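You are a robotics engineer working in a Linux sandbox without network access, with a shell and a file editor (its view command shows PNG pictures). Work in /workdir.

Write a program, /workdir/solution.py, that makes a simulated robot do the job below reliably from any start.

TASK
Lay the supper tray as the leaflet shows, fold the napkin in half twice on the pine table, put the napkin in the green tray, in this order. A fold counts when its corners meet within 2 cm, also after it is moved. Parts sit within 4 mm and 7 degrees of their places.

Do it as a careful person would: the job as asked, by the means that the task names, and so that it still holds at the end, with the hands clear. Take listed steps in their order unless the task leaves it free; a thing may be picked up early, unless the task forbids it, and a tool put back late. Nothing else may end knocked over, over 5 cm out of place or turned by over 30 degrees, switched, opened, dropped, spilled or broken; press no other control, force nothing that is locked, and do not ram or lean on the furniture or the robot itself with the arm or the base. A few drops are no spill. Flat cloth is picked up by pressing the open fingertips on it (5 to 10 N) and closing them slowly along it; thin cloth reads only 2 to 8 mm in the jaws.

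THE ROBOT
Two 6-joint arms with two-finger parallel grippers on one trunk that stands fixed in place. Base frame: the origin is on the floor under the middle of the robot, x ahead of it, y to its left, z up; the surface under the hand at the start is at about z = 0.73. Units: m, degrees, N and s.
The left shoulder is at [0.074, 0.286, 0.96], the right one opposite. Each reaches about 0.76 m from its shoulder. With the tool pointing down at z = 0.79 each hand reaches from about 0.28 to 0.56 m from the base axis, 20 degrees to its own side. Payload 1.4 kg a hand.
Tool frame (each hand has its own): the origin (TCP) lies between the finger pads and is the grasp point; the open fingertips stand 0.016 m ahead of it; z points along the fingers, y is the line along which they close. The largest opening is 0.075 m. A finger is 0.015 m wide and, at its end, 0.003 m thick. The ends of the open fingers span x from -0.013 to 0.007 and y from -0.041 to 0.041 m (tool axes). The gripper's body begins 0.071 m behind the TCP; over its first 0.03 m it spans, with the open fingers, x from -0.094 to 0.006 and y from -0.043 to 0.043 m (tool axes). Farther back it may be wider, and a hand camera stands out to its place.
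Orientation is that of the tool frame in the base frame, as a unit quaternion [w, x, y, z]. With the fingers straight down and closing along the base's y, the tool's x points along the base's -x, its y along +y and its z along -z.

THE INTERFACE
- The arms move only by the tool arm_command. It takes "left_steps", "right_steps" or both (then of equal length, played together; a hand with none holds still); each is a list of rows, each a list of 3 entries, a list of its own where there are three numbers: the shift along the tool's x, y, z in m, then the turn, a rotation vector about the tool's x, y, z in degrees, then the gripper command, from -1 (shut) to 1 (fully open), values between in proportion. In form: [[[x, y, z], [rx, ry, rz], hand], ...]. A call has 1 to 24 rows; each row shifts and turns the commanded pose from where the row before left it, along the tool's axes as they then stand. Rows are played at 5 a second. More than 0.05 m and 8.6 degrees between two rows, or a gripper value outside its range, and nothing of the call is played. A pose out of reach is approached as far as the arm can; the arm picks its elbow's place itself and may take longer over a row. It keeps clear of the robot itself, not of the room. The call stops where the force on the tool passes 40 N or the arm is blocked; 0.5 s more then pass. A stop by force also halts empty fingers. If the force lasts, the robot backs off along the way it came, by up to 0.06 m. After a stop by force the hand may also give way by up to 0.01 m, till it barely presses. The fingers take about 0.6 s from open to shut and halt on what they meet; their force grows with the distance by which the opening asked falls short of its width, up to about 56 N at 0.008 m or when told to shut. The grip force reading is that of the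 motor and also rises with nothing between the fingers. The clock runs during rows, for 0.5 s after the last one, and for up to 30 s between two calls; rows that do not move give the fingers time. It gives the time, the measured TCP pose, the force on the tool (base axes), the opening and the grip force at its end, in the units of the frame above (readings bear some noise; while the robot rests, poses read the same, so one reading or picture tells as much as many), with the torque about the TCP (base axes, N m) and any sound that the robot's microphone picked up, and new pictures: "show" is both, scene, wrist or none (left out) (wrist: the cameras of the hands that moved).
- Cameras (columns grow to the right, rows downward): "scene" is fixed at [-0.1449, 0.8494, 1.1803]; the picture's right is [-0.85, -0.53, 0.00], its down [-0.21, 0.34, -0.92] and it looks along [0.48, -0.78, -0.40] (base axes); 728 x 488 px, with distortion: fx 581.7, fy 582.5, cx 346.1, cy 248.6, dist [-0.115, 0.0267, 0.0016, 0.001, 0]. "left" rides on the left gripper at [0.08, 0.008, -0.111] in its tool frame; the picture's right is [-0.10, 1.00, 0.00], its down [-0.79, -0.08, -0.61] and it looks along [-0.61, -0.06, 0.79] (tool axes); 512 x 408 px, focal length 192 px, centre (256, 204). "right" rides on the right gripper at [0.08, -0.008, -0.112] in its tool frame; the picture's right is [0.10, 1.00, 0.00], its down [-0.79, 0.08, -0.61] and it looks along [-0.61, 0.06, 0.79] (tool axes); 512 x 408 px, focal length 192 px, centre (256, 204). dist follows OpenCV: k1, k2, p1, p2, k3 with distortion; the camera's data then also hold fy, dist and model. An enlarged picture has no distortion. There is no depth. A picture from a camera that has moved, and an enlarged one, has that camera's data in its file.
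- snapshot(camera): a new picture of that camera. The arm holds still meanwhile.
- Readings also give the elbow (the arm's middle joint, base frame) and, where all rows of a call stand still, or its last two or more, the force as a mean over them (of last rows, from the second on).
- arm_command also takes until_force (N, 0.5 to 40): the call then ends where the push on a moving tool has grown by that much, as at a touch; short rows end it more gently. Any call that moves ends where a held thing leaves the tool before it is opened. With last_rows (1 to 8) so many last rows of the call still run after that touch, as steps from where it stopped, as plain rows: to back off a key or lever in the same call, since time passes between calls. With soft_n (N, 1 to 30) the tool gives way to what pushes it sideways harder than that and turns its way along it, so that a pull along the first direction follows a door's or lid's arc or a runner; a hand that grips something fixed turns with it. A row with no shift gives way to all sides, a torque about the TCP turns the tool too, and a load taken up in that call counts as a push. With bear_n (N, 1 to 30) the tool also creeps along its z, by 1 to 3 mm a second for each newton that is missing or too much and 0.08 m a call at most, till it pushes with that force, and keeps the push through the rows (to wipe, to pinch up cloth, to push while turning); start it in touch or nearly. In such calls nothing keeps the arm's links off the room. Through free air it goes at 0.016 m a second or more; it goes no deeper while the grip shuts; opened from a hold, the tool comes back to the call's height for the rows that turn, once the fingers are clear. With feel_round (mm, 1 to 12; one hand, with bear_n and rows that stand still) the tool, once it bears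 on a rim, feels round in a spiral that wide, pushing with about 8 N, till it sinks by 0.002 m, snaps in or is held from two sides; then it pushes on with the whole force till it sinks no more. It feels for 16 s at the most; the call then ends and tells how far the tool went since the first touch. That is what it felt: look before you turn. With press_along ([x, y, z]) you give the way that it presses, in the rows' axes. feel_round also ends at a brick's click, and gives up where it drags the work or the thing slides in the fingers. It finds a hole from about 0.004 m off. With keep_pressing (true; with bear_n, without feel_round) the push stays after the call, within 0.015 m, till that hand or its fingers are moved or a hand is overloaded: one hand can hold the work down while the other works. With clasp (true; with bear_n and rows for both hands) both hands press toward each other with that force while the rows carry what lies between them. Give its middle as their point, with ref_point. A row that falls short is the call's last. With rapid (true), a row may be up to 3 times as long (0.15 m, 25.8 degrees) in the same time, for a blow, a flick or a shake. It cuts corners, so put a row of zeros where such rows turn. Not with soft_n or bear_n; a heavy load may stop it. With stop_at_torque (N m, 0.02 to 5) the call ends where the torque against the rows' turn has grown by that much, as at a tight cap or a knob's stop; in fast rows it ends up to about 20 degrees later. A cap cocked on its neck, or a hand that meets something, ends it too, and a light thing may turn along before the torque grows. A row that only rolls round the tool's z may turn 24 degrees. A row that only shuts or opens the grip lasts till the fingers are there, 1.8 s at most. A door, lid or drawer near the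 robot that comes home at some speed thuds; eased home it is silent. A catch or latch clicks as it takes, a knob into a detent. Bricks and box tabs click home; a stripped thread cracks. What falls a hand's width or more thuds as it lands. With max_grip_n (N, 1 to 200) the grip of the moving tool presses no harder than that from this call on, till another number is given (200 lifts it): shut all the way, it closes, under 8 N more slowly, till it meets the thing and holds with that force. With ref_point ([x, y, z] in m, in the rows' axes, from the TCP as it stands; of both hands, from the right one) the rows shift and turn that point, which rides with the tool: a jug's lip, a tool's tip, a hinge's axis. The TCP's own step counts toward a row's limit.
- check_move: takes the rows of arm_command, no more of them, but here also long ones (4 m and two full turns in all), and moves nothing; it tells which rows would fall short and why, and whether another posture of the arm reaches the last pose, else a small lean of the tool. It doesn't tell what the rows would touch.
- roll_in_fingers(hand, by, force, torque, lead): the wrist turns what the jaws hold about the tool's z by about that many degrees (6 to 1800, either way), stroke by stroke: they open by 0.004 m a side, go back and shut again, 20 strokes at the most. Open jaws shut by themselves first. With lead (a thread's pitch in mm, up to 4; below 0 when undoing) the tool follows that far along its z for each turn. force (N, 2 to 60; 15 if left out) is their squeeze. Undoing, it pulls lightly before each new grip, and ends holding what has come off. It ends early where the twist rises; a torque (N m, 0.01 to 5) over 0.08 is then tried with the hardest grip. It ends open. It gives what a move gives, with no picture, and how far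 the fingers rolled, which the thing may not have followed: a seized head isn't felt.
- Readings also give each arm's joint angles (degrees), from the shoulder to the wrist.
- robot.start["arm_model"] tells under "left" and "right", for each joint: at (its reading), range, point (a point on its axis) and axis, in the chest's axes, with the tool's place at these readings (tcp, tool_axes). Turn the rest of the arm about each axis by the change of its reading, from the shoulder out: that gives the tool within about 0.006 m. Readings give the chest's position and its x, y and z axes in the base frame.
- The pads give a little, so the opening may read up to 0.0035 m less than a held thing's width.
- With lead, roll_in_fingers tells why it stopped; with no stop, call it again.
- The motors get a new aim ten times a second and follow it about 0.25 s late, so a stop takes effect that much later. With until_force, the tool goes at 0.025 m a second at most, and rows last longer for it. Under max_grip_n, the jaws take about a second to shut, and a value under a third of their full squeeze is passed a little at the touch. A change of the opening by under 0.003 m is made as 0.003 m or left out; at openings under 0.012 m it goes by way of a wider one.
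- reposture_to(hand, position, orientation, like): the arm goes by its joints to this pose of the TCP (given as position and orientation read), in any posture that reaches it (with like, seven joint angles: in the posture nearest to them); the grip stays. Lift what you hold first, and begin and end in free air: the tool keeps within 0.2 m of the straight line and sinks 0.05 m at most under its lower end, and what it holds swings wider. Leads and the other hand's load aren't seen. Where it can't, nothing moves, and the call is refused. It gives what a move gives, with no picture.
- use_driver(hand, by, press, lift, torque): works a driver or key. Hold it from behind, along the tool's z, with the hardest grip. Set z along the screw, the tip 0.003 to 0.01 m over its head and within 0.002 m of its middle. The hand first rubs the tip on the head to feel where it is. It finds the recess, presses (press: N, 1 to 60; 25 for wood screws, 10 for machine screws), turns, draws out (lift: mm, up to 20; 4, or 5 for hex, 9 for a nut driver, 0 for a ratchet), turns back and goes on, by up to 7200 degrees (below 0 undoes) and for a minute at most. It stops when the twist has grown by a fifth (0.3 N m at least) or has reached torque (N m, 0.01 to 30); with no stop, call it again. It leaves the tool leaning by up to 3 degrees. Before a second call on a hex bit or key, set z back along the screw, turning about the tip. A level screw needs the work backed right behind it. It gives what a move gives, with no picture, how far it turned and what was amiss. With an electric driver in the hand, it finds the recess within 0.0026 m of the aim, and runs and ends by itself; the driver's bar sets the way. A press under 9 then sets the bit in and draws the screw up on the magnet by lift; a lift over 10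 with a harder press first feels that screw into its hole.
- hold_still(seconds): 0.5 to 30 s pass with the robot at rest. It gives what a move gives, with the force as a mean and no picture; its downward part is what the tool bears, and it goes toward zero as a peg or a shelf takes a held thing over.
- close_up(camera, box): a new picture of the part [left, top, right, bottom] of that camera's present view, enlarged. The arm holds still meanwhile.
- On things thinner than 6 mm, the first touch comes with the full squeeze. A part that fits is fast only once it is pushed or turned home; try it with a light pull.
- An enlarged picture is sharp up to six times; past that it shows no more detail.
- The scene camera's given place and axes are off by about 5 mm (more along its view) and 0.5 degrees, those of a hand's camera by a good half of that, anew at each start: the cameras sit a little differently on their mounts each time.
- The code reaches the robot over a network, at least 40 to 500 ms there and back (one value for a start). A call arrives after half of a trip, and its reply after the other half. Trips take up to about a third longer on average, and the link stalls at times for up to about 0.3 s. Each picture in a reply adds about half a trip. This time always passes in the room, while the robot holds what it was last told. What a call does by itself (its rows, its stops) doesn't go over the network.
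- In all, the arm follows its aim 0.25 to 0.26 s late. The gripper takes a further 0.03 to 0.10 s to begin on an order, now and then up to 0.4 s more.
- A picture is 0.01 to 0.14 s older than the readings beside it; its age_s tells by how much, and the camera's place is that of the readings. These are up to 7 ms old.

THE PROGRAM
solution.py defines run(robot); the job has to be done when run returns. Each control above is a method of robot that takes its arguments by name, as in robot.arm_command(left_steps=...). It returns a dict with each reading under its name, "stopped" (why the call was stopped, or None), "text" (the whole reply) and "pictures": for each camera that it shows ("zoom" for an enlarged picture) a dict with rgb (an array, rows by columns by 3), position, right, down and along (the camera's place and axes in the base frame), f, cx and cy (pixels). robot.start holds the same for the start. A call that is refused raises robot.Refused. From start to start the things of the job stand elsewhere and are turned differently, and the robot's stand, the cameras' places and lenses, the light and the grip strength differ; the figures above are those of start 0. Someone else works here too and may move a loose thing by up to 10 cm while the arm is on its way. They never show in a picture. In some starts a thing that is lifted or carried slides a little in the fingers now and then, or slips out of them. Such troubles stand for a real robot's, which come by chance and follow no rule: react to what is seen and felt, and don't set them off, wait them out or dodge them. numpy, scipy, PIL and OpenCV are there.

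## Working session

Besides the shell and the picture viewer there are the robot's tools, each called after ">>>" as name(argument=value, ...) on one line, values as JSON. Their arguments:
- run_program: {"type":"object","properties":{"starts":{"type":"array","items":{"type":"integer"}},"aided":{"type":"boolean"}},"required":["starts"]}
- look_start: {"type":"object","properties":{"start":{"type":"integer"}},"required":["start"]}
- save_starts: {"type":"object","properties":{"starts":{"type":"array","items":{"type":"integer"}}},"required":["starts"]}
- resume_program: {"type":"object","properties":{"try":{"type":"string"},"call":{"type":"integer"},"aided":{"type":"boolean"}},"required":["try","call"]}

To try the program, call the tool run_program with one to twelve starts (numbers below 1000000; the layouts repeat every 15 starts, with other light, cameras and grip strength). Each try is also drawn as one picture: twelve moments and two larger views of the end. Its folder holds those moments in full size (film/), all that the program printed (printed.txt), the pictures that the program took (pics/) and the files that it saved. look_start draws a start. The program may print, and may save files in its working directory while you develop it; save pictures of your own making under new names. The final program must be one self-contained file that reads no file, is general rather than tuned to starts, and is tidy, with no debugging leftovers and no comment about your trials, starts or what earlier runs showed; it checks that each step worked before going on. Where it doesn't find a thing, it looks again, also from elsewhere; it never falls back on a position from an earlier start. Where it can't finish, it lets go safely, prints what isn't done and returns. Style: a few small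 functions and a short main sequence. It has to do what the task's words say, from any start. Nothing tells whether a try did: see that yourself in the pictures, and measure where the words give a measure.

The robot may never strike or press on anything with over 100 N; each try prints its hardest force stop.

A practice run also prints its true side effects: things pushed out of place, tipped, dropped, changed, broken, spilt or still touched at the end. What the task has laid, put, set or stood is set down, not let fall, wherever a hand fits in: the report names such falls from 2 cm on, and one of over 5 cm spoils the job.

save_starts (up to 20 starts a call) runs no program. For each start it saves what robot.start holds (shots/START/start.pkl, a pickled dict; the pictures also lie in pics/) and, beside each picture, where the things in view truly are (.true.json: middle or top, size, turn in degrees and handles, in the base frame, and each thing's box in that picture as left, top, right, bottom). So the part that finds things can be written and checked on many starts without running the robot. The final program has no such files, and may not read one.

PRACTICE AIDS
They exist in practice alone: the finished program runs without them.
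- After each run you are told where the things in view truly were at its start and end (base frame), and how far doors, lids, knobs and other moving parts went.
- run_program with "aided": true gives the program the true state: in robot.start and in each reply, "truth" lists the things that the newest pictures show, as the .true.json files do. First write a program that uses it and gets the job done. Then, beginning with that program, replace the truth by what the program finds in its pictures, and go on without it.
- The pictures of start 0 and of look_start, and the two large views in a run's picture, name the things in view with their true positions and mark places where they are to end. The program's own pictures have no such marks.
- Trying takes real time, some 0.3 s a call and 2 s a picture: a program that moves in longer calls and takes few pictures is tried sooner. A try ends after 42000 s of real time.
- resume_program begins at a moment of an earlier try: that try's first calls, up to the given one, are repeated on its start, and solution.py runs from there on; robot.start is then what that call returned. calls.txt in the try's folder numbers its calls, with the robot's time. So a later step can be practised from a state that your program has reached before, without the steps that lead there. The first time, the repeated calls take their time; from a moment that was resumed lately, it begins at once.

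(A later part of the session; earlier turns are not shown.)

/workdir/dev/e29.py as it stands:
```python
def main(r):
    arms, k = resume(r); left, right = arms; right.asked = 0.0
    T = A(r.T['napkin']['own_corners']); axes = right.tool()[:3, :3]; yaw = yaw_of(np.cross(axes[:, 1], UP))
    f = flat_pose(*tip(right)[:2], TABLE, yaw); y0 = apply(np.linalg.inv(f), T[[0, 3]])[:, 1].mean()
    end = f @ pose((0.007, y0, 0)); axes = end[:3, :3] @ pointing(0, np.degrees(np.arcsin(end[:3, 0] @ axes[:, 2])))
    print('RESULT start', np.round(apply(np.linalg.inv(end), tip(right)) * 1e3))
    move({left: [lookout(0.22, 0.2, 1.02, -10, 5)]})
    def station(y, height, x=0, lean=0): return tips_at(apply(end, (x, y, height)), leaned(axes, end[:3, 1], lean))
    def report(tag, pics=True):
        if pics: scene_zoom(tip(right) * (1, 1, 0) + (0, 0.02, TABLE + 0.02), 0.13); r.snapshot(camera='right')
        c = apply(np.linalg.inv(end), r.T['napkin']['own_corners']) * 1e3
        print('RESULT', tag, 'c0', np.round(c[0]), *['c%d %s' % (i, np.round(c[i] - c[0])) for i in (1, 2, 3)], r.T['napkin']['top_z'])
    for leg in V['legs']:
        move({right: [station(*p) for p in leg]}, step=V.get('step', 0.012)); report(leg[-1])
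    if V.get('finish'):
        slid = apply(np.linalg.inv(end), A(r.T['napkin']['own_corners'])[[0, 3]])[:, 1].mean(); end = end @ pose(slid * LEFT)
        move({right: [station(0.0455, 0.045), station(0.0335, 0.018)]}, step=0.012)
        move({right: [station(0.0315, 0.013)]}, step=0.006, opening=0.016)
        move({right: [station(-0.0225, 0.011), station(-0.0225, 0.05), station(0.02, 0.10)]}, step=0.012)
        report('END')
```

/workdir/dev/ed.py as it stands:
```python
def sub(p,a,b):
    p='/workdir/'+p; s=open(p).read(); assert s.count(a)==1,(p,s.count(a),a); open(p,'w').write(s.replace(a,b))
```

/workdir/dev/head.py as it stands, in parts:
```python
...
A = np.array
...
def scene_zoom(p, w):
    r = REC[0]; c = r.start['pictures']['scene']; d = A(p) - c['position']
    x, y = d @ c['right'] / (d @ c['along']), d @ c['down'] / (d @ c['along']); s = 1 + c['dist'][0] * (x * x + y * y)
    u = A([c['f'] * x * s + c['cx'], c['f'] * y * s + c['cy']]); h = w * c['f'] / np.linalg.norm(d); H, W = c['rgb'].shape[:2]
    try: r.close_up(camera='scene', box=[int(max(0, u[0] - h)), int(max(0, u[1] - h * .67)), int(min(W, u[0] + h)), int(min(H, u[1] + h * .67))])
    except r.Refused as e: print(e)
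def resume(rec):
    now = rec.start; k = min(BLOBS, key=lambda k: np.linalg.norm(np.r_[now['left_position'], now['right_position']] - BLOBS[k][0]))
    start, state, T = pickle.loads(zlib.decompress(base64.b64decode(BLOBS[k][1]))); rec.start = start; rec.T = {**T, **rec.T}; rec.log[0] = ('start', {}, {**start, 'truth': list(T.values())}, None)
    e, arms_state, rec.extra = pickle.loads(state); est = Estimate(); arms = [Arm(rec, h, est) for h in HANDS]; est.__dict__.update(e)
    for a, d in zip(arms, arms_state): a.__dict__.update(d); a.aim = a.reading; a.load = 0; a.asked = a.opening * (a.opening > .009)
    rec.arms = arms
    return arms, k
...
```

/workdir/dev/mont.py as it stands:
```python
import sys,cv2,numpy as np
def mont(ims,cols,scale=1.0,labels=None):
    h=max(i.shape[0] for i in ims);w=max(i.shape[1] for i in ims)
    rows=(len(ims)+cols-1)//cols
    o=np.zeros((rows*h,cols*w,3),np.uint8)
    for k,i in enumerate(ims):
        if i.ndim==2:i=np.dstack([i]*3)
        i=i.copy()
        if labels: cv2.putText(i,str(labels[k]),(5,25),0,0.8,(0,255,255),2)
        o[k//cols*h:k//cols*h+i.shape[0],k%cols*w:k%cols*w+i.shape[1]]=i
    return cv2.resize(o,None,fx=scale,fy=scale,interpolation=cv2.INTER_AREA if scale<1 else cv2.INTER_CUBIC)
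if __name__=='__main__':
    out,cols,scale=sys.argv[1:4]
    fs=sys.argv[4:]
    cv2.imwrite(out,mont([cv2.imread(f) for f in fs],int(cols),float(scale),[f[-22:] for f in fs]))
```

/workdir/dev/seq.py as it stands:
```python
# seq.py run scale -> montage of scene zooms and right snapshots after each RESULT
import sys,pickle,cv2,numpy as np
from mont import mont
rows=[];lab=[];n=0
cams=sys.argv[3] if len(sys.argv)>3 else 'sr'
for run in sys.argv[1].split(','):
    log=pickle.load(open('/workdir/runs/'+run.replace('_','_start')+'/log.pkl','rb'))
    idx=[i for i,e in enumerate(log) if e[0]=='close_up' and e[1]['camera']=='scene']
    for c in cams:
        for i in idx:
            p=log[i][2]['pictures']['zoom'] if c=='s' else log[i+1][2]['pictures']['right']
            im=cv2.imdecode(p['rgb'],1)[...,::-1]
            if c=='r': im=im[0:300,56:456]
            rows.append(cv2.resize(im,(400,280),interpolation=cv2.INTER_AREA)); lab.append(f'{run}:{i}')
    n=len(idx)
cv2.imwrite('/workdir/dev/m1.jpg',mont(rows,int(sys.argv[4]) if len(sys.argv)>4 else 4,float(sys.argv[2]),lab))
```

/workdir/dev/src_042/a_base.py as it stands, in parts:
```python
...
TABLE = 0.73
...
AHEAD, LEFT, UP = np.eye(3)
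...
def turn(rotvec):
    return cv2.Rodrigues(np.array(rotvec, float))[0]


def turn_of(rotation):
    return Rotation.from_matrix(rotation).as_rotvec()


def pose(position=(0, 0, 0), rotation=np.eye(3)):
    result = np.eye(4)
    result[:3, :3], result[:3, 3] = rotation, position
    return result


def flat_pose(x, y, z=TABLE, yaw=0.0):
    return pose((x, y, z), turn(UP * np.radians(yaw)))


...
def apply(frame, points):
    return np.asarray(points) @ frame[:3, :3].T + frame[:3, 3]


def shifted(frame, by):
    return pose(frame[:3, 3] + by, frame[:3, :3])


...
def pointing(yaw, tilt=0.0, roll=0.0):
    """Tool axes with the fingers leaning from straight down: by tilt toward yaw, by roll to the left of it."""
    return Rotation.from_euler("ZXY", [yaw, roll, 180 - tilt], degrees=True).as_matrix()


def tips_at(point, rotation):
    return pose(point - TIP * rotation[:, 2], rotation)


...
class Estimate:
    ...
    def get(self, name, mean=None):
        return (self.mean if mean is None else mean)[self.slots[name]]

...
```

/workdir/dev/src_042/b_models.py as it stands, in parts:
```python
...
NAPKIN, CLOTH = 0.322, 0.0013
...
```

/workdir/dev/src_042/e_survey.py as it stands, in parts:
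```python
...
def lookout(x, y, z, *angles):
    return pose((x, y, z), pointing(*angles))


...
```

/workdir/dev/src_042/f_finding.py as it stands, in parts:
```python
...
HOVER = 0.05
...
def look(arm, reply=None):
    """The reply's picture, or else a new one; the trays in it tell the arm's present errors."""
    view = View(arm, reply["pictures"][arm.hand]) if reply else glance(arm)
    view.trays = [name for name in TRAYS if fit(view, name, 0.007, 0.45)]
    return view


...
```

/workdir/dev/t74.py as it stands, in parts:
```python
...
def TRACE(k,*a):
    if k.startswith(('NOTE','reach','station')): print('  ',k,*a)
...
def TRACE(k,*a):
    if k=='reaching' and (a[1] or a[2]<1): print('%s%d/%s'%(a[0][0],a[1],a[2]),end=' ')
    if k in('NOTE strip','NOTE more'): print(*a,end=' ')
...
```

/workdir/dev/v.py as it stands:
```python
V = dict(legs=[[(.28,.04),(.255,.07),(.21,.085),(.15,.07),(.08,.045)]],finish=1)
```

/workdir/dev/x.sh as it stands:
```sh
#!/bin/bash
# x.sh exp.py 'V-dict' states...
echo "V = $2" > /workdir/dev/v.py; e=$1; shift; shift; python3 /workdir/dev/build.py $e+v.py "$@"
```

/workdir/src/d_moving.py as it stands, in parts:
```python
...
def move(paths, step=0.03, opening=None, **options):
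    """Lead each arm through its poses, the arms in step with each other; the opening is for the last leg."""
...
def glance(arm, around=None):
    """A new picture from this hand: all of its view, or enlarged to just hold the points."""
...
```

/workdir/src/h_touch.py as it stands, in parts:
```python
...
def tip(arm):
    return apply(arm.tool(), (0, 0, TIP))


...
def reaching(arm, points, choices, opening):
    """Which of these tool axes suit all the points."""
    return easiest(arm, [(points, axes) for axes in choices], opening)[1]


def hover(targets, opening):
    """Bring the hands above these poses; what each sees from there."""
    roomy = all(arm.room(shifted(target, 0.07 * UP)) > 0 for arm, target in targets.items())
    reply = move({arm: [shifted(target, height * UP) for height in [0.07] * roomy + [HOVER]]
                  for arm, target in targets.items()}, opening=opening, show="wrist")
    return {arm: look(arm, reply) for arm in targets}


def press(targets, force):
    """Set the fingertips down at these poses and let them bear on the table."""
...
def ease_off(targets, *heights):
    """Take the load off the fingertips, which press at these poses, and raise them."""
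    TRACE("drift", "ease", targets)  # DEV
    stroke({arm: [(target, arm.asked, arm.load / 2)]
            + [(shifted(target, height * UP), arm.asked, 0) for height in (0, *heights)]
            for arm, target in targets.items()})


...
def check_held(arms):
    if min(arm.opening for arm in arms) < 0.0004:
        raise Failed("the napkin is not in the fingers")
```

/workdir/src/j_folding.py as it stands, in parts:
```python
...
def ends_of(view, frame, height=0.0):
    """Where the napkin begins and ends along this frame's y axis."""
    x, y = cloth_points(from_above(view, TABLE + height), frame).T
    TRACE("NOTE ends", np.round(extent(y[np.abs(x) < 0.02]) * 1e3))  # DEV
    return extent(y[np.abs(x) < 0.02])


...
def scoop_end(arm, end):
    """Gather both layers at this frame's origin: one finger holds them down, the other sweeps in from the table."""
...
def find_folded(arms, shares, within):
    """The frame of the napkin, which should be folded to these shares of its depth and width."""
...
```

```bash
cd /workdir/dev; sed -i 's/end = end @ pose(slid \* LEFT)/end = end @ pose((slid + 0.007) * LEFT)/' e29.py; ./x.sh e29.py "dict(legs=[[(.271,.032),(.236,.045),(.114,.045),(.074,.045)],[(.11,.075)],[(.15,.11)],[(.08,.045)]],finish=1)" 042_227:264 042_216:304
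```

```text
1925 lines
```

>>> resume_program(try="042_start227", call=264, aided=true)

```text
start 227: the program ran to its end; ended at 333 s after 18 calls; force stops 0; side effects: none; picture: runs/052_start227/film.png
truly, at the start (base frame, m): rice bowl middle [0.527, -0.211, 0.757], turned 98.0 degrees; relish dish middle [0.48, -0.416, 0.743], turned 88.0 degrees; tea cup middle [0.563, -0.382, 0.759], turned 96.0 degrees; long chopstick middle [0.27, -0.046, 0.747], turned 100.0 degrees; long chopstick middle [0.308, -0.04, 0.747], turned 100.0 degrees; napkin middle [0.457, 0.002, 0.736], its own corners [[0.628, -0.159, 0.731], [0.611, 0.164, 0.732], [0.297, 0.149, 0.75], [0.314, -0.163, 0.755]], 98% lying open; pine table top [0.598, -0.06, 0.73], turned 90.0 degrees; basket top [0.368, 0.228, 0.735], turned -87.0 degrees; supper tray middle [0.333, -0.335, 0.742], turned -90.0 degrees; chopstick stand middle [0.289, -0.043, 0.736], turned -80.0 degrees; green tray middle [0.368, 0.228, 0.745], turned -87.0 degrees
truly, at the end (base frame, m): rice bowl middle [0.356, -0.256, 0.762], turned 98.0 degrees; relish dish middle [0.364, -0.351, 0.748], turned 88.0 degrees; tea cup middle [0.361, -0.429, 0.764], turned 96.0 degrees; long chopstick middle [0.271, -0.336, 0.753], turned 89.0 degrees; long chopstick middle [0.283, -0.335, 0.753], turned 90.0 degrees; napkin middle [0.529, -0.22, 0.734], its own corners [[0.612, -0.289, 0.732], [0.613, -0.3, 0.731], [0.609, -0.292, 0.734], [0.603, -0.281, 0.731]], 27% lying open; pine table top [0.598, -0.06, 0.73], turned 90.0 degrees; basket top [0.368, 0.229, 0.735], turned -87.0 degrees; supper tray middle [0.333, -0.335, 0.742], turned -90.0 degrees; supper tray leaflet middle [0.777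, -0.142, 0.863], turned -74.0 degrees; green tray middle [0.368, 0.229, 0.745], turned -87.0 degrees; chopstick stand middle [0.289, -0.043, 0.736], turned -80.0 degrees
```

```bash
cd /workdir/dev; ./x.sh e29.py "dict(legs=[[(.272,.04),(.247,.07),(.20,.085),(.14,.07),(.08,.045)]],finish=1)" 042_227:264 042_216:304
```

```text
1925 lines
```

>>> resume_program(try="042_start227", call=264, aided=true)

```text
start 227: the program ran to its end; ended at 329 s after 10 calls; force stops 0; side effects: none; picture: runs/053_start227/film.png
truly, at the start (base frame, m): rice bowl middle [0.527, -0.211, 0.757], turned 98.0 degrees; relish dish middle [0.48, -0.416, 0.743], turned 88.0 degrees; tea cup middle [0.563, -0.382, 0.759], turned 96.0 degrees; long chopstick middle [0.27, -0.046, 0.747], turned 100.0 degrees; long chopstick middle [0.308, -0.04, 0.747], turned 100.0 degrees; napkin middle [0.457, 0.002, 0.736], its own corners [[0.628, -0.159, 0.731], [0.611, 0.164, 0.732], [0.297, 0.149, 0.75], [0.314, -0.163, 0.755]], 98% lying open; pine table top [0.598, -0.06, 0.73], turned 90.0 degrees; basket top [0.368, 0.228, 0.735], turned -87.0 degrees; supper tray middle [0.333, -0.335, 0.742], turned -90.0 degrees; chopstick stand middle [0.289, -0.043, 0.736], turned -80.0 degrees; green tray middle [0.368, 0.228, 0.745], turned -87.0 degrees
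truly, at the end (base frame, m): rice bowl middle [0.356, -0.256, 0.762], turned 98.0 degrees; relish dish middle [0.364, -0.351, 0.748], turned 88.0 degrees; tea cup middle [0.361, -0.429, 0.764], turned 96.0 degrees; long chopstick middle [0.271, -0.336, 0.753], turned 89.0 degrees; long chopstick middle [0.283, -0.335, 0.753], turned 90.0 degrees; napkin middle [0.531, -0.219, 0.735], its own corners [[0.612, -0.288, 0.731], [0.621, -0.295, 0.732], [0.615, -0.287, 0.734], [0.603, -0.28, 0.731]], 29% lying open; pine table top [0.598, -0.06, 0.73], turned 90.0 degrees; basket top [0.368, 0.229, 0.735], turned -87.0 degrees; supper tray middle [0.333, -0.335, 0.742], turned -90.0 degrees; supper tray leaflet middle [0.777, -0.142, 0.863], turned -74.0 degrees; green tray middle [0.368, 0.229, 0.745], turned -87.0 degrees; chopstick stand middle [0.289, -0.043, 0.736], turned -80.0 degrees
```

```bash
cd /workdir; grep 'RESULT\|Trace\|Error\|Failed' runs/05[23]_start227/out.txt | cut -c1-150; cd dev; python3 seq.py 052_227,053_227 0.8 r 5
```

```text
runs/052_start227/out.txt:RESULT start [ -7. 289.   8.]
runs/052_start227/out.txt:RESULT (0.074, 0.045) c0 [75. -6.  1.] c1 [-39. 121.  41.] c2 [-41. 125.  35.] c3 [-8.  8.  0.] 0.8
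runs/052_start227/out.txt:RESULT (0.11, 0.075) c0 [75. -6.  1.] c1 [-51. 156.  69.] c2 [-48. 157.  61.] c3 [-8.  8.  0.] 0.825
runs/052_start227/out.txt:RESULT (0.15, 0.11) c0 [75. -6.  1.] c1 [-57. 195. 111.] c2 [-56. 196.  99.] c3 [-8.  8.  0.] 0.865
runs/052_start227/out.txt:RESULT (0.08, 0.045) c0 [75. -7.  1.] c1 [-49. 129.  46.] c2 [-48. 130.  37.] c3 [-8.  9.  0.] 0.804
runs/052_start227/out.txt:RESULT END c0 [ 75. -11.   2.] c1 [  0. -11.  -1.] c2 [-3. -3.  2.] c3 [-8.  9. -1.] 0.756
runs/053_start227/out.txt:RESULT start [ -7. 289.   8.]
runs/053_start227/out.txt:RESULT (0.08, 0.045) c0 [75. -5.  1.] c1 [-48. 128.  43.] c2 [-47. 129.  34.] c3 [-8.  8.  0.] 0.8
runs/053_start227/out.txt:RESULT END c0 [ 75. -12.   1.] c1 [ 8. -8.  1.] c2 [3. 1. 3.] c3 [-8.  9.  0.] 0.751
```

View /workdir/dev/m1.jpg

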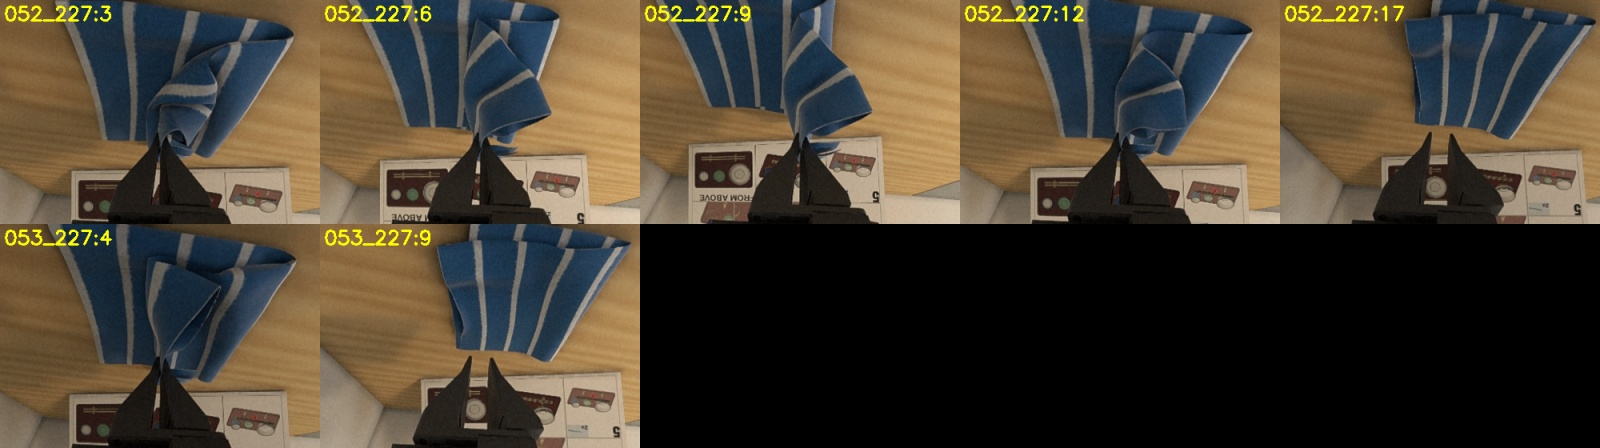

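```bash
cd /workdir/dev; ./x.sh e29.py "dict(legs=[[(.272,.04),(.247,.07),(.20,.085),(.14,.07),(.08,.045)]],finish=1)" 042_227:264 042_216:304
```

```text
1925 lines
```

>>> resume_program(try="042_start216", call=304, aided=true)

```text
start 216: the program ran to its end; ended at 531 s after 10 calls; force stops 1, the hardest at 68 N; side effects: none; picture: runs/054_start216/film.png
truly, at the start (base frame, m): rice bowl middle [0.517, -0.218, 0.757], turned -164.0 degrees; relish dish middle [0.717, -0.376, 0.743], turned 162.0 degrees; tea cup middle [0.495, -0.363, 0.759], turned 15.0 degrees; long chopstick middle [0.286, -0.032, 0.747], turned 96.0 degrees; long chopstick middle [0.324, -0.028, 0.747], turned 96.0 degrees; napkin middle [0.481, -0.026, 0.74], its own corners [[0.608, -0.142, 0.731], [0.602, 0.091, 0.731], [0.378, 0.108, 0.731], [0.386, -0.133, 0.731]], 55% lying open; pine table top [0.598, -0.06, 0.73], turned 90.0 degrees; basket top [0.439, 0.25, 0.735], turned -102.0 degrees; chopstick stand middle [0.305, -0.03, 0.736], turned -84.0 degrees; supper tray middle [0.333, -0.335, 0.742], turned -90.0 degrees; green tray middle [0.439, 0.25, 0.745], turned -102.0 degrees
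truly, at the end (base frame, m): rice bowl middle [0.355, -0.257, 0.762], turned -162.0 degrees; tea cup middle [0.362, -0.428, 0.764], turned 16.0 degrees; long chopstick middle [0.27, -0.334, 0.753], turned 90.0 degrees; long chopstick middle [0.281, -0.334, 0.753], turned 90.0 degrees; napkin middle [0.525, -0.238, 0.736], its own corners [[0.605, -0.295, 0.731], [0.599, -0.334, 0.731], [0.585, -0.324, 0.757], [0.596, -0.285, 0.731]], 26% lying open; pine table top [0.598, -0.06, 0.73], turned 90.0 degrees; basket top [0.439, 0.25, 0.735], turned -102.0 degrees; supper tray middle [0.333, -0.335, 0.742], turned -90.0 degrees; chopstick stand middle [0.305, -0.03, 0.736], turned -84.0 degrees; green tray middle [0.439, 0.25, 0.745], turned -102.0 degrees; supper tray leaflet middle [0.876, -0.114, 0.863], turned -89.0 degrees
```

```bash
cd /workdir/dev; ./x.sh e29.py "dict(legs=[[(.275,.045),(.24,.085),(.185,.105),(.125,.08),(.08,.045)]],finish=1)" 042_227:264 042_216:304
```

```text
1925 lines
```

>>> resume_program(try="042_start216", call=304, aided=true)

```text
start 216: the program ran to its end; ended at 531 s after 10 calls; force stops 0; side effects: none; picture: runs/055_start216/film.png
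truly, at the start (base frame, m): rice bowl middle [0.517, -0.218, 0.757], turned -164.0 degrees; relish dish middle [0.717, -0.376, 0.743], turned 162.0 degrees; tea cup middle [0.495, -0.363, 0.759], turned 15.0 degrees; long chopstick middle [0.286, -0.032, 0.747], turned 96.0 degrees; long chopstick middle [0.324, -0.028, 0.747], turned 96.0 degrees; napkin middle [0.481, -0.026, 0.74], its own corners [[0.608, -0.142, 0.731], [0.602, 0.091, 0.731], [0.378, 0.108, 0.731], [0.386, -0.133, 0.731]], 55% lying open; pine table top [0.598, -0.06, 0.73], turned 90.0 degrees; basket top [0.439, 0.25, 0.735], turned -102.0 degrees; chopstick stand middle [0.305, -0.03, 0.736], turned -84.0 degrees; supper tray middle [0.333, -0.335, 0.742], turned -90.0 degrees; green tray middle [0.439, 0.25, 0.745], turned -102.0 degrees
truly, at the end (base frame, m): rice bowl middle [0.355, -0.257, 0.762], turned -162.0 degrees; relish dish middle [0.363, -0.352, 0.748], turned -153.0 degrees; tea cup middle [0.362, -0.428, 0.764], turned 16.0 degrees; long chopstick middle [0.27, -0.334, 0.753], turned 90.0 degrees; long chopstick middle [0.281, -0.334, 0.753], turned 90.0 degrees; napkin middle [0.523, -0.22, 0.736], its own corners [[0.605, -0.293, 0.731], [0.604, -0.298, 0.732], [0.595, -0.297, 0.74], [0.596, -0.284, 0.731]], 26% lying open; pine table top [0.598, -0.06, 0.73], turned 90.0 degrees; basket top [0.439, 0.25, 0.735], turned -102.0 degrees; supper tray middle [0.333, -0.335, 0.742], turned -90.0 degrees; chopstick stand middle [0.305, -0.03, 0.736], turned -84.0 degrees; green tray middle [0.439, 0.25, 0.745], turned -102.0 degrees; supper tray leaflet middle [0.876, -0.114, 0.863], turned -89.0 degrees
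```

```bash
cd /workdir; grep 'RESULT\|Trace\|Error\|Failed' runs/05[45]_start216/out.txt | cut -c1-150; cd dev; python3 seq.py 054_216,055_216 0.8 r 5
```

```text
runs/054_start216/out.txt:RESULT start [ -7. 286.   8.]
runs/054_start216/out.txt:RESULT (0.08, 0.045) c0 [65. -5.  1.] c1 [-35. 122.  50.] c2 [-42. 122.  39.] c3 [-7. 10.  0.] 0.803
runs/054_start216/out.txt:RESULT END c0 [ 65. -14.   1.] c1 [ -9. -38.   0.] c2 [-22. -28.  26.] c3 [-8. 11.  0.] 0.763
runs/055_start216/out.txt:RESULT start [ -7. 286.   8.]
runs/055_start216/out.txt:RESULT (0.08, 0.045) c0 [65. -5.  1.] c1 [-32. 120.  56.] c2 [-45. 123.  43.] c3 [-7. 10.  0.] 0.807
runs/055_start216/out.txt:RESULT END c0 [ 65. -12.   1.] c1 [-1. -5.  1.] c2 [-10.  -3.   9.] c3 [-8. 10.  0.] 0.761
```

View /workdir/dev/m1.jpg

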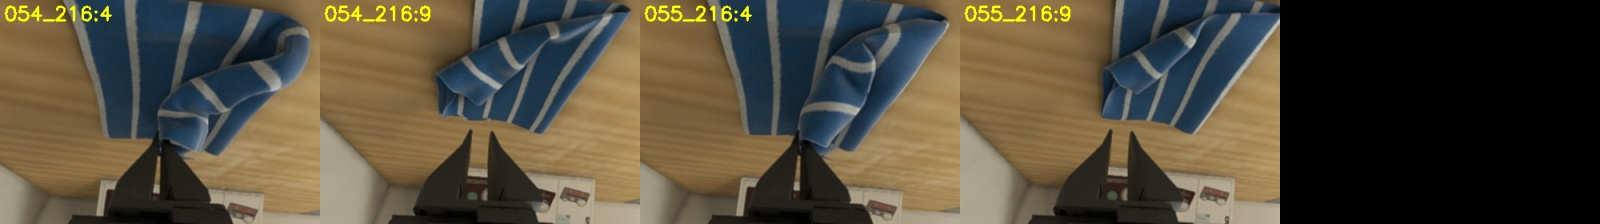

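```bash
cd /workdir/dev; python3 - <<'E'
from ed import sub
sub('dev/e29.py',"lookout(0.22, 0.2, 1.02, -10, 5)","lookout(0.37, 0.2, 0.82, -45, 30)")
sub('dev/e29.py',"scene_zoom(tip(right) * (1, 1, 0) + (0, 0.02, TABLE + 0.02), 0.13);","glance(left, tip(right) * (1, 1, 0) + A([(x, y, TABLE + z) for x in (-.1, .09) for y in (-.08, .09) for z in (0, .08)]));")
sub('dev/seq.py',"e[1]['camera']=='scene'","e[1]['camera']!='right'")
E
./x.sh e29.py "dict(legs=[[(.286,.012)],[(.277,.032)],[(.26,.04)],[(.242,.045)],[(.225,.045)],[(.205,.045)],[(.18,.045)],[(.12,.045)]],finish=1)" 042_227:264 042_216:304
```

```text
1925 lines
```

>>> resume_program(try="042_start216", call=304, aided=true)

```text
start 216: the program ran to its end; ended at 541 s after 30 calls; force stops 0; side effects: none; picture: runs/056_start216/film.png
truly, at the start (base frame, m): rice bowl middle [0.517, -0.218, 0.757], turned -164.0 degrees; relish dish middle [0.717, -0.376, 0.743], turned 162.0 degrees; tea cup middle [0.495, -0.363, 0.759], turned 15.0 degrees; long chopstick middle [0.286, -0.032, 0.747], turned 96.0 degrees; long chopstick middle [0.324, -0.028, 0.747], turned 96.0 degrees; napkin middle [0.481, -0.026, 0.74], its own corners [[0.608, -0.142, 0.731], [0.602, 0.091, 0.731], [0.378, 0.108, 0.731], [0.386, -0.133, 0.731]], 55% lying open; pine table top [0.598, -0.06, 0.73], turned 90.0 degrees; basket top [0.439, 0.25, 0.735], turned -102.0 degrees; chopstick stand middle [0.305, -0.03, 0.736], turned -84.0 degrees; supper tray middle [0.333, -0.335, 0.742], turned -90.0 degrees; green tray middle [0.439, 0.25, 0.745], turned -102.0 degrees
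truly, at the end (base frame, m): rice bowl middle [0.355, -0.257, 0.762], turned -162.0 degrees; relish dish middle [0.363, -0.352, 0.748], turned -153.0 degrees; tea cup middle [0.362, -0.428, 0.764], turned 16.0 degrees; long chopstick middle [0.27, -0.334, 0.753], turned 90.0 degrees; long chopstick middle [0.281, -0.334, 0.753], turned 90.0 degrees; napkin middle [0.522, -0.222, 0.734], its own corners [[0.604, -0.297, 0.731], [0.605, -0.299, 0.732], [0.598, -0.293, 0.735], [0.596, -0.285, 0.731]], 27% lying open; pine table top [0.598, -0.06, 0.73], turned 90.0 degrees; basket top [0.439, 0.25, 0.735], turned -102.0 degrees; green tray middle [0.439, 0.25, 0.745], turned -102.0 degrees; supper tray middle [0.333, -0.335, 0.742], turned -90.0 degrees; chopstick stand middle [0.305, -0.03, 0.736], turned -84.0 degrees; supper tray leaflet middle [0.876, -0.114, 0.863], turned -89.0 degrees
```

```bash
cd /workdir; grep 'RESULT\|Trace\|Error\|Failed' runs/056_start216/out.txt | cut -c1-150; cd dev; python3 seq.py 056_216 0.8 sr 5
```

```text
RESULT start [ -7. 286.   8.]
RESULT (0.286, 0.012) c0 [65. -4.  1.] c1 [-21. 309.  23.] c2 [-28. 318.   0.] c3 [-7.  9.  0.] 0.761
RESULT (0.277, 0.032) c0 [65. -4.  1.] c1 [-17. 302.  41.] c2 [-30. 313.  17.] c3 [-8.  9.  0.] 0.782
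RESULT (0.26, 0.04) c0 [65. -4.  1.] c1 [-20. 283.  58.] c2 [-42. 299.  25.] c3 [-7.  9.  0.] 0.791
RESULT (0.242, 0.045) c0 [65. -4.  1.] c1 [-32. 278.  58.] c2 [-43. 279.  26.] c3 [-7.  9.  0.] 0.797
RESULT (0.225, 0.045) c0 [65. -4.  1.] c1 [-27. 258.  58.] c2 [-37. 259.  24.] c3 [-7.  9.  0.] 0.797
RESULT (0.205, 0.045) c0 [65. -5.  1.] c1 [-27. 238.  57.] c2 [-38. 240.  26.] c3 [-7. 10.  0.] 0.798
RESULT (0.18, 0.045) c0 [65. -5.  1.] c1 [-28. 215.  53.] c2 [-39. 217.  27.] c3 [-8. 10.  0.] 0.798
RESULT (0.12, 0.045) c0 [65. -5.  1.] c1 [-30. 157.  53.] c2 [-41. 160.  29.] c3 [-8. 10.  0.] 0.797
RESULT END c0 [ 64. -16.   1.] c1 [ 1. -2.  1.] c2 [-6.  4.  4.] c3 [-7. 13.  0.] 0.749
```

View /workdir/dev/m1.jpg

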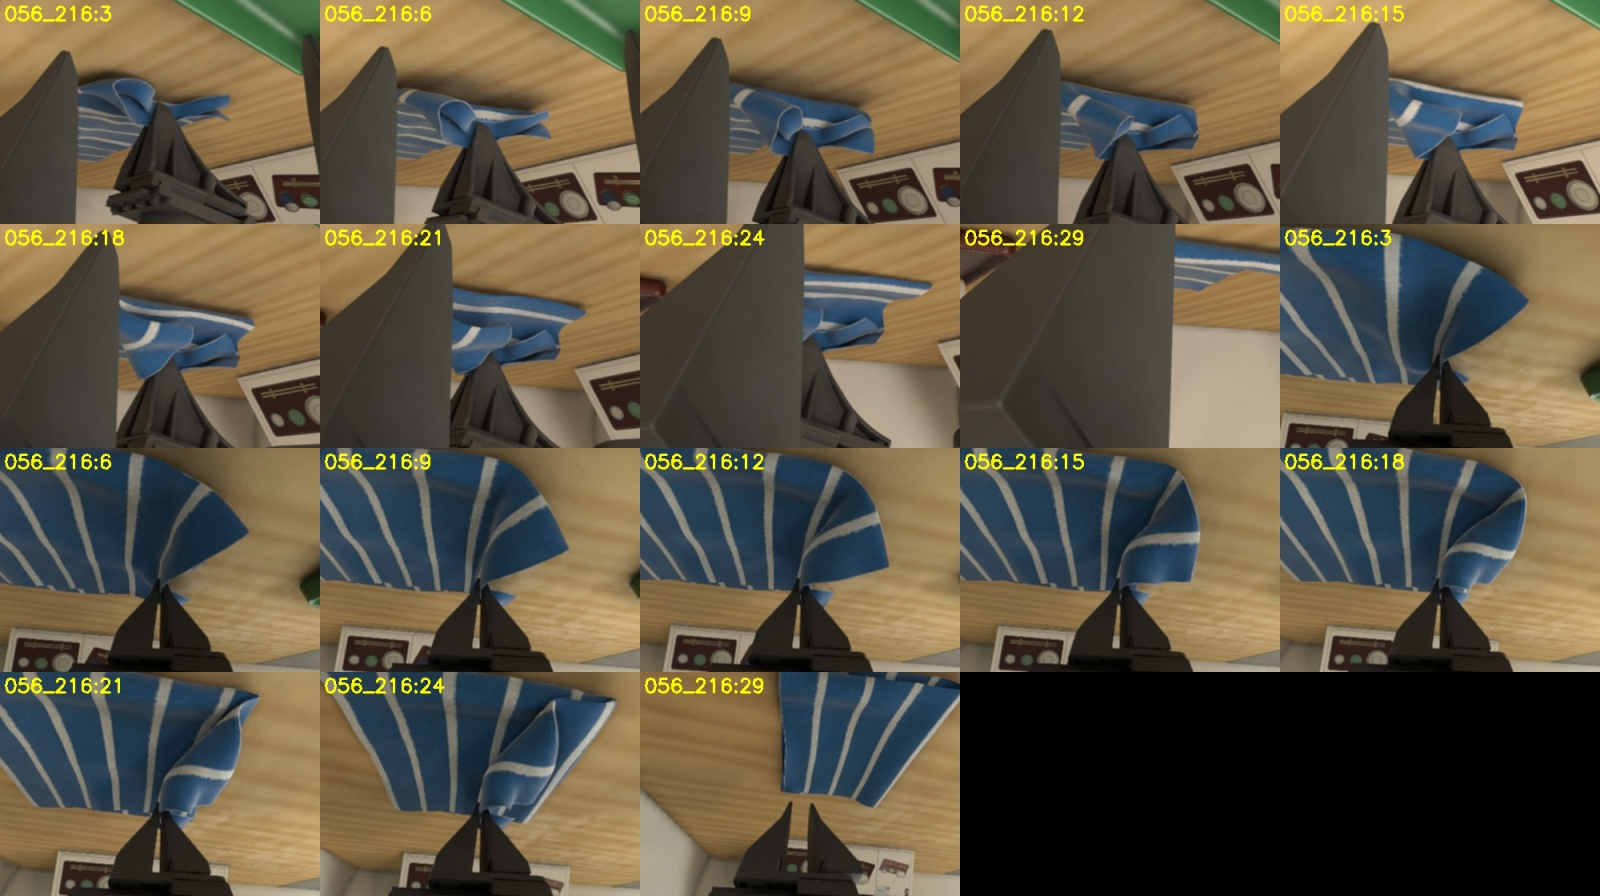

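```bash
cd /workdir/dev; cat > e28.py <<'E'

def crease1(arm, edge, xs, opening, inset, force):
    def target(x):
        point = apply(edge, (x, -inset, 2 * CLOTH))
        choices = [edge[:3, :3] @ pointing(-90, tilt) for tilt in (10, 15, 20, 25, 30, 35, 5)]
        return {arm: tips_at(point, reaching(arm, [point, point + HOVER * UP], choices, opening))}
    edge = edge @ pose(ends_of(hover(target(0), opening)[arm], edge, 0.008)[1] * LEFT)
    for x in xs:
        move({arm: [shifted(target(x)[arm], 0.04 * UP)]})
        press(target(x), force)
        TRACE("tips", arm)
        ease_off(target(x), 0.01, 0.025, 0.04)

def main(r):
    arms, k = resume(r); left, right = arms
    strip = find_folded(arms, (0.48, 1), 0.02)
    move({left: [lookout(0.33, 0.24, 0.9, -35, 20)]})
    dx = V.get('dx', 0)
    end = strip @ pose((0.007 + dx, -NAPKIN / 2, 0))
    def report(tag, pics=True):
        if pics: glance(left, apply(strip, [(x, y, z) for x in (-.1, .09) for y in (-.1, .18) for z in (0, .06)])); r.snapshot(camera='right')
        c = apply(np.linalg.inv(end), r.T['napkin']['own_corners']) * 1e3
        print('RESULT', tag, 'c0', np.round(c[0]), *['c%d %s' % (i, np.round(c[i] - c[0])) for i in (1, 2, 3)], r.T['napkin']['top_z'])
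    report('strip', False)
    if V.get('crease'):
        crease1(right, strip @ flat_pose(-0.24 * NAPKIN, 0.08, 0, 90), *V['crease'])
        report('creased')
    axes = scoop_end(right, strip @ pose((dx, NAPKIN / 2, 0)))
    last = reaching(right, [apply(end, (0, y, 0.01)) for y in (-0.02, 0.04)],
                    [end[:3, :3] @ pointing(0, tilt) for tilt in (20, 25, 30, 15)], 0.016)
    def station(y, height, x=0):
        point, share = apply(end, (x, y, height)), np.interp(y, (0.12, 0.25), (1, 0))
        return tips_at(point, reaching(right, [point], [turn(share * turn_of(last @ axes.T)) @ axes], 0))
    report('scooped')
    way = V.get('way', [(0.277, 0.032), (0.242, 0.045), (0.12, 0.045), (0.08, 0.045)])
    for stops in (way, way[-1:], way[-1:]):
        reply = move({right: [station(*stop) for stop in stops]}, step=0.012, show="wrist")
        check_held([right])
        slid = ends_of(look(right, reply), end)[0]
        end = end @ pose(slid * LEFT)
        if slid > -0.012:
            break
    report('over')
    move({right: [station(0.0455, 0.045), station(0.0335, 0.018)]}, step=0.012)
    move({right: [station(0.0315, 0.013)]}, step=0.006, opening=0.016)
    move({right: [station(-0.0225, 0.011), station(-0.0225, 0.05), station(0.02, 0.10)]}, step=0.012)
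    report('END')
E
S="042_227:251 042_216:278 042_220:280 038_200:242"; ./x.sh e28.py "dict(crease=[(-.05,-.03,.03,.05),.04,.012,8])" $S
```

```text
1951 lines
```

>>> resume_program(try="042_start216", call=278, aided=true)

```text
start 216: the program ran to its end; ended at 537 s after 47 calls; force stops 1, the hardest at 68 N; side effects: none; picture: runs/057_start216/film.png
truly, at the start (base frame, m): rice bowl middle [0.517, -0.218, 0.757], turned -164.0 degrees; relish dish middle [0.717, -0.376, 0.743], turned 162.0 degrees; tea cup middle [0.495, -0.363, 0.759], turned 15.0 degrees; long chopstick middle [0.286, -0.032, 0.747], turned 96.0 degrees; long chopstick middle [0.324, -0.028, 0.747], turned 96.0 degrees; napkin middle [0.481, -0.026, 0.74], its own corners [[0.608, -0.142, 0.731], [0.602, 0.091, 0.731], [0.378, 0.108, 0.731], [0.386, -0.133, 0.731]], 55% lying open; pine table top [0.598, -0.06, 0.73], turned 90.0 degrees; basket top [0.439, 0.25, 0.735], turned -102.0 degrees; chopstick stand middle [0.305, -0.03, 0.736], turned -84.0 degrees; supper tray middle [0.333, -0.335, 0.742], turned -90.0 degrees; green tray middle [0.439, 0.25, 0.745], turned -102.0 degrees
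truly, at the end (base frame, m): rice bowl middle [0.355, -0.257, 0.762], turned -162.0 degrees; relish dish middle [0.363, -0.352, 0.748], turned -153.0 degrees; tea cup middle [0.362, -0.428, 0.764], turned 16.0 degrees; long chopstick middle [0.27, -0.334, 0.753], turned 90.0 degrees; long chopstick middle [0.281, -0.334, 0.753], turned 90.0 degrees; napkin middle [0.524, -0.229, 0.735], its own corners [[0.608, -0.3, 0.732], [0.608, -0.307, 0.732], [0.598, -0.3, 0.735], [0.598, -0.291, 0.731]], 27% lying open; pine table top [0.598, -0.06, 0.73], turned 90.0 degrees; basket top [0.439, 0.25, 0.735], turned -102.0 degrees; green tray middle [0.439, 0.25, 0.745], turned -102.0 degrees; supper tray middle [0.333, -0.335, 0.742], turned -90.0 degrees; chopstick stand middle [0.305, -0.03, 0.736], turned -84.0 degrees; supper tray leaflet middle [0.876, -0.114, 0.863], turned -89.0 degrees
```

```bash
cd /workdir; grep 'RESULT\|Trace\|Error\|Failed\|HELD\|above' runs/057_start216/out.txt | cut -c1-150; cd dev; python3 seq.py 057_216 1 sr 4
```

```text
RESULT strip c0 [ 66. -14.   1.] c1 [ -6. 321.   0.] c2 [-10. 330.   0.] c3 [-7. 12.  0.] 0.745
   NOTE above [ 3. -1.  5.]
   NOTE above [0. 0. 2.]
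   NOTE above [0. 1. 3.]
   NOTE above [-1. -1.  0.]
RESULT creased c0 [ 66. -14.   1.] c1 [ -9. 321.   0.] c2 [-12. 331.   0.] c3 [-7. 12.  0.] 0.743
   NOTE above [-3.  0. -2.]
   HELD [2.7] [5.9]
RESULT scooped c0 [70.  1.  1.] c1 [-30. 318.   0.] c2 [-42. 315.   0.] c3 [-10.   7.   0.] 0.751
RESULT over c0 [ 70. -14.   1.] c1 [-32. 112.  44.] c2 [-44. 105.  42.] c3 [-10.   9.   0.] 0.79
RESULT END c0 [ 69. -15.   2.] c1 [-0. -7.  0.] c2 [-10.   1.   3.] c3 [-9. 10. -1.] 0.764
```

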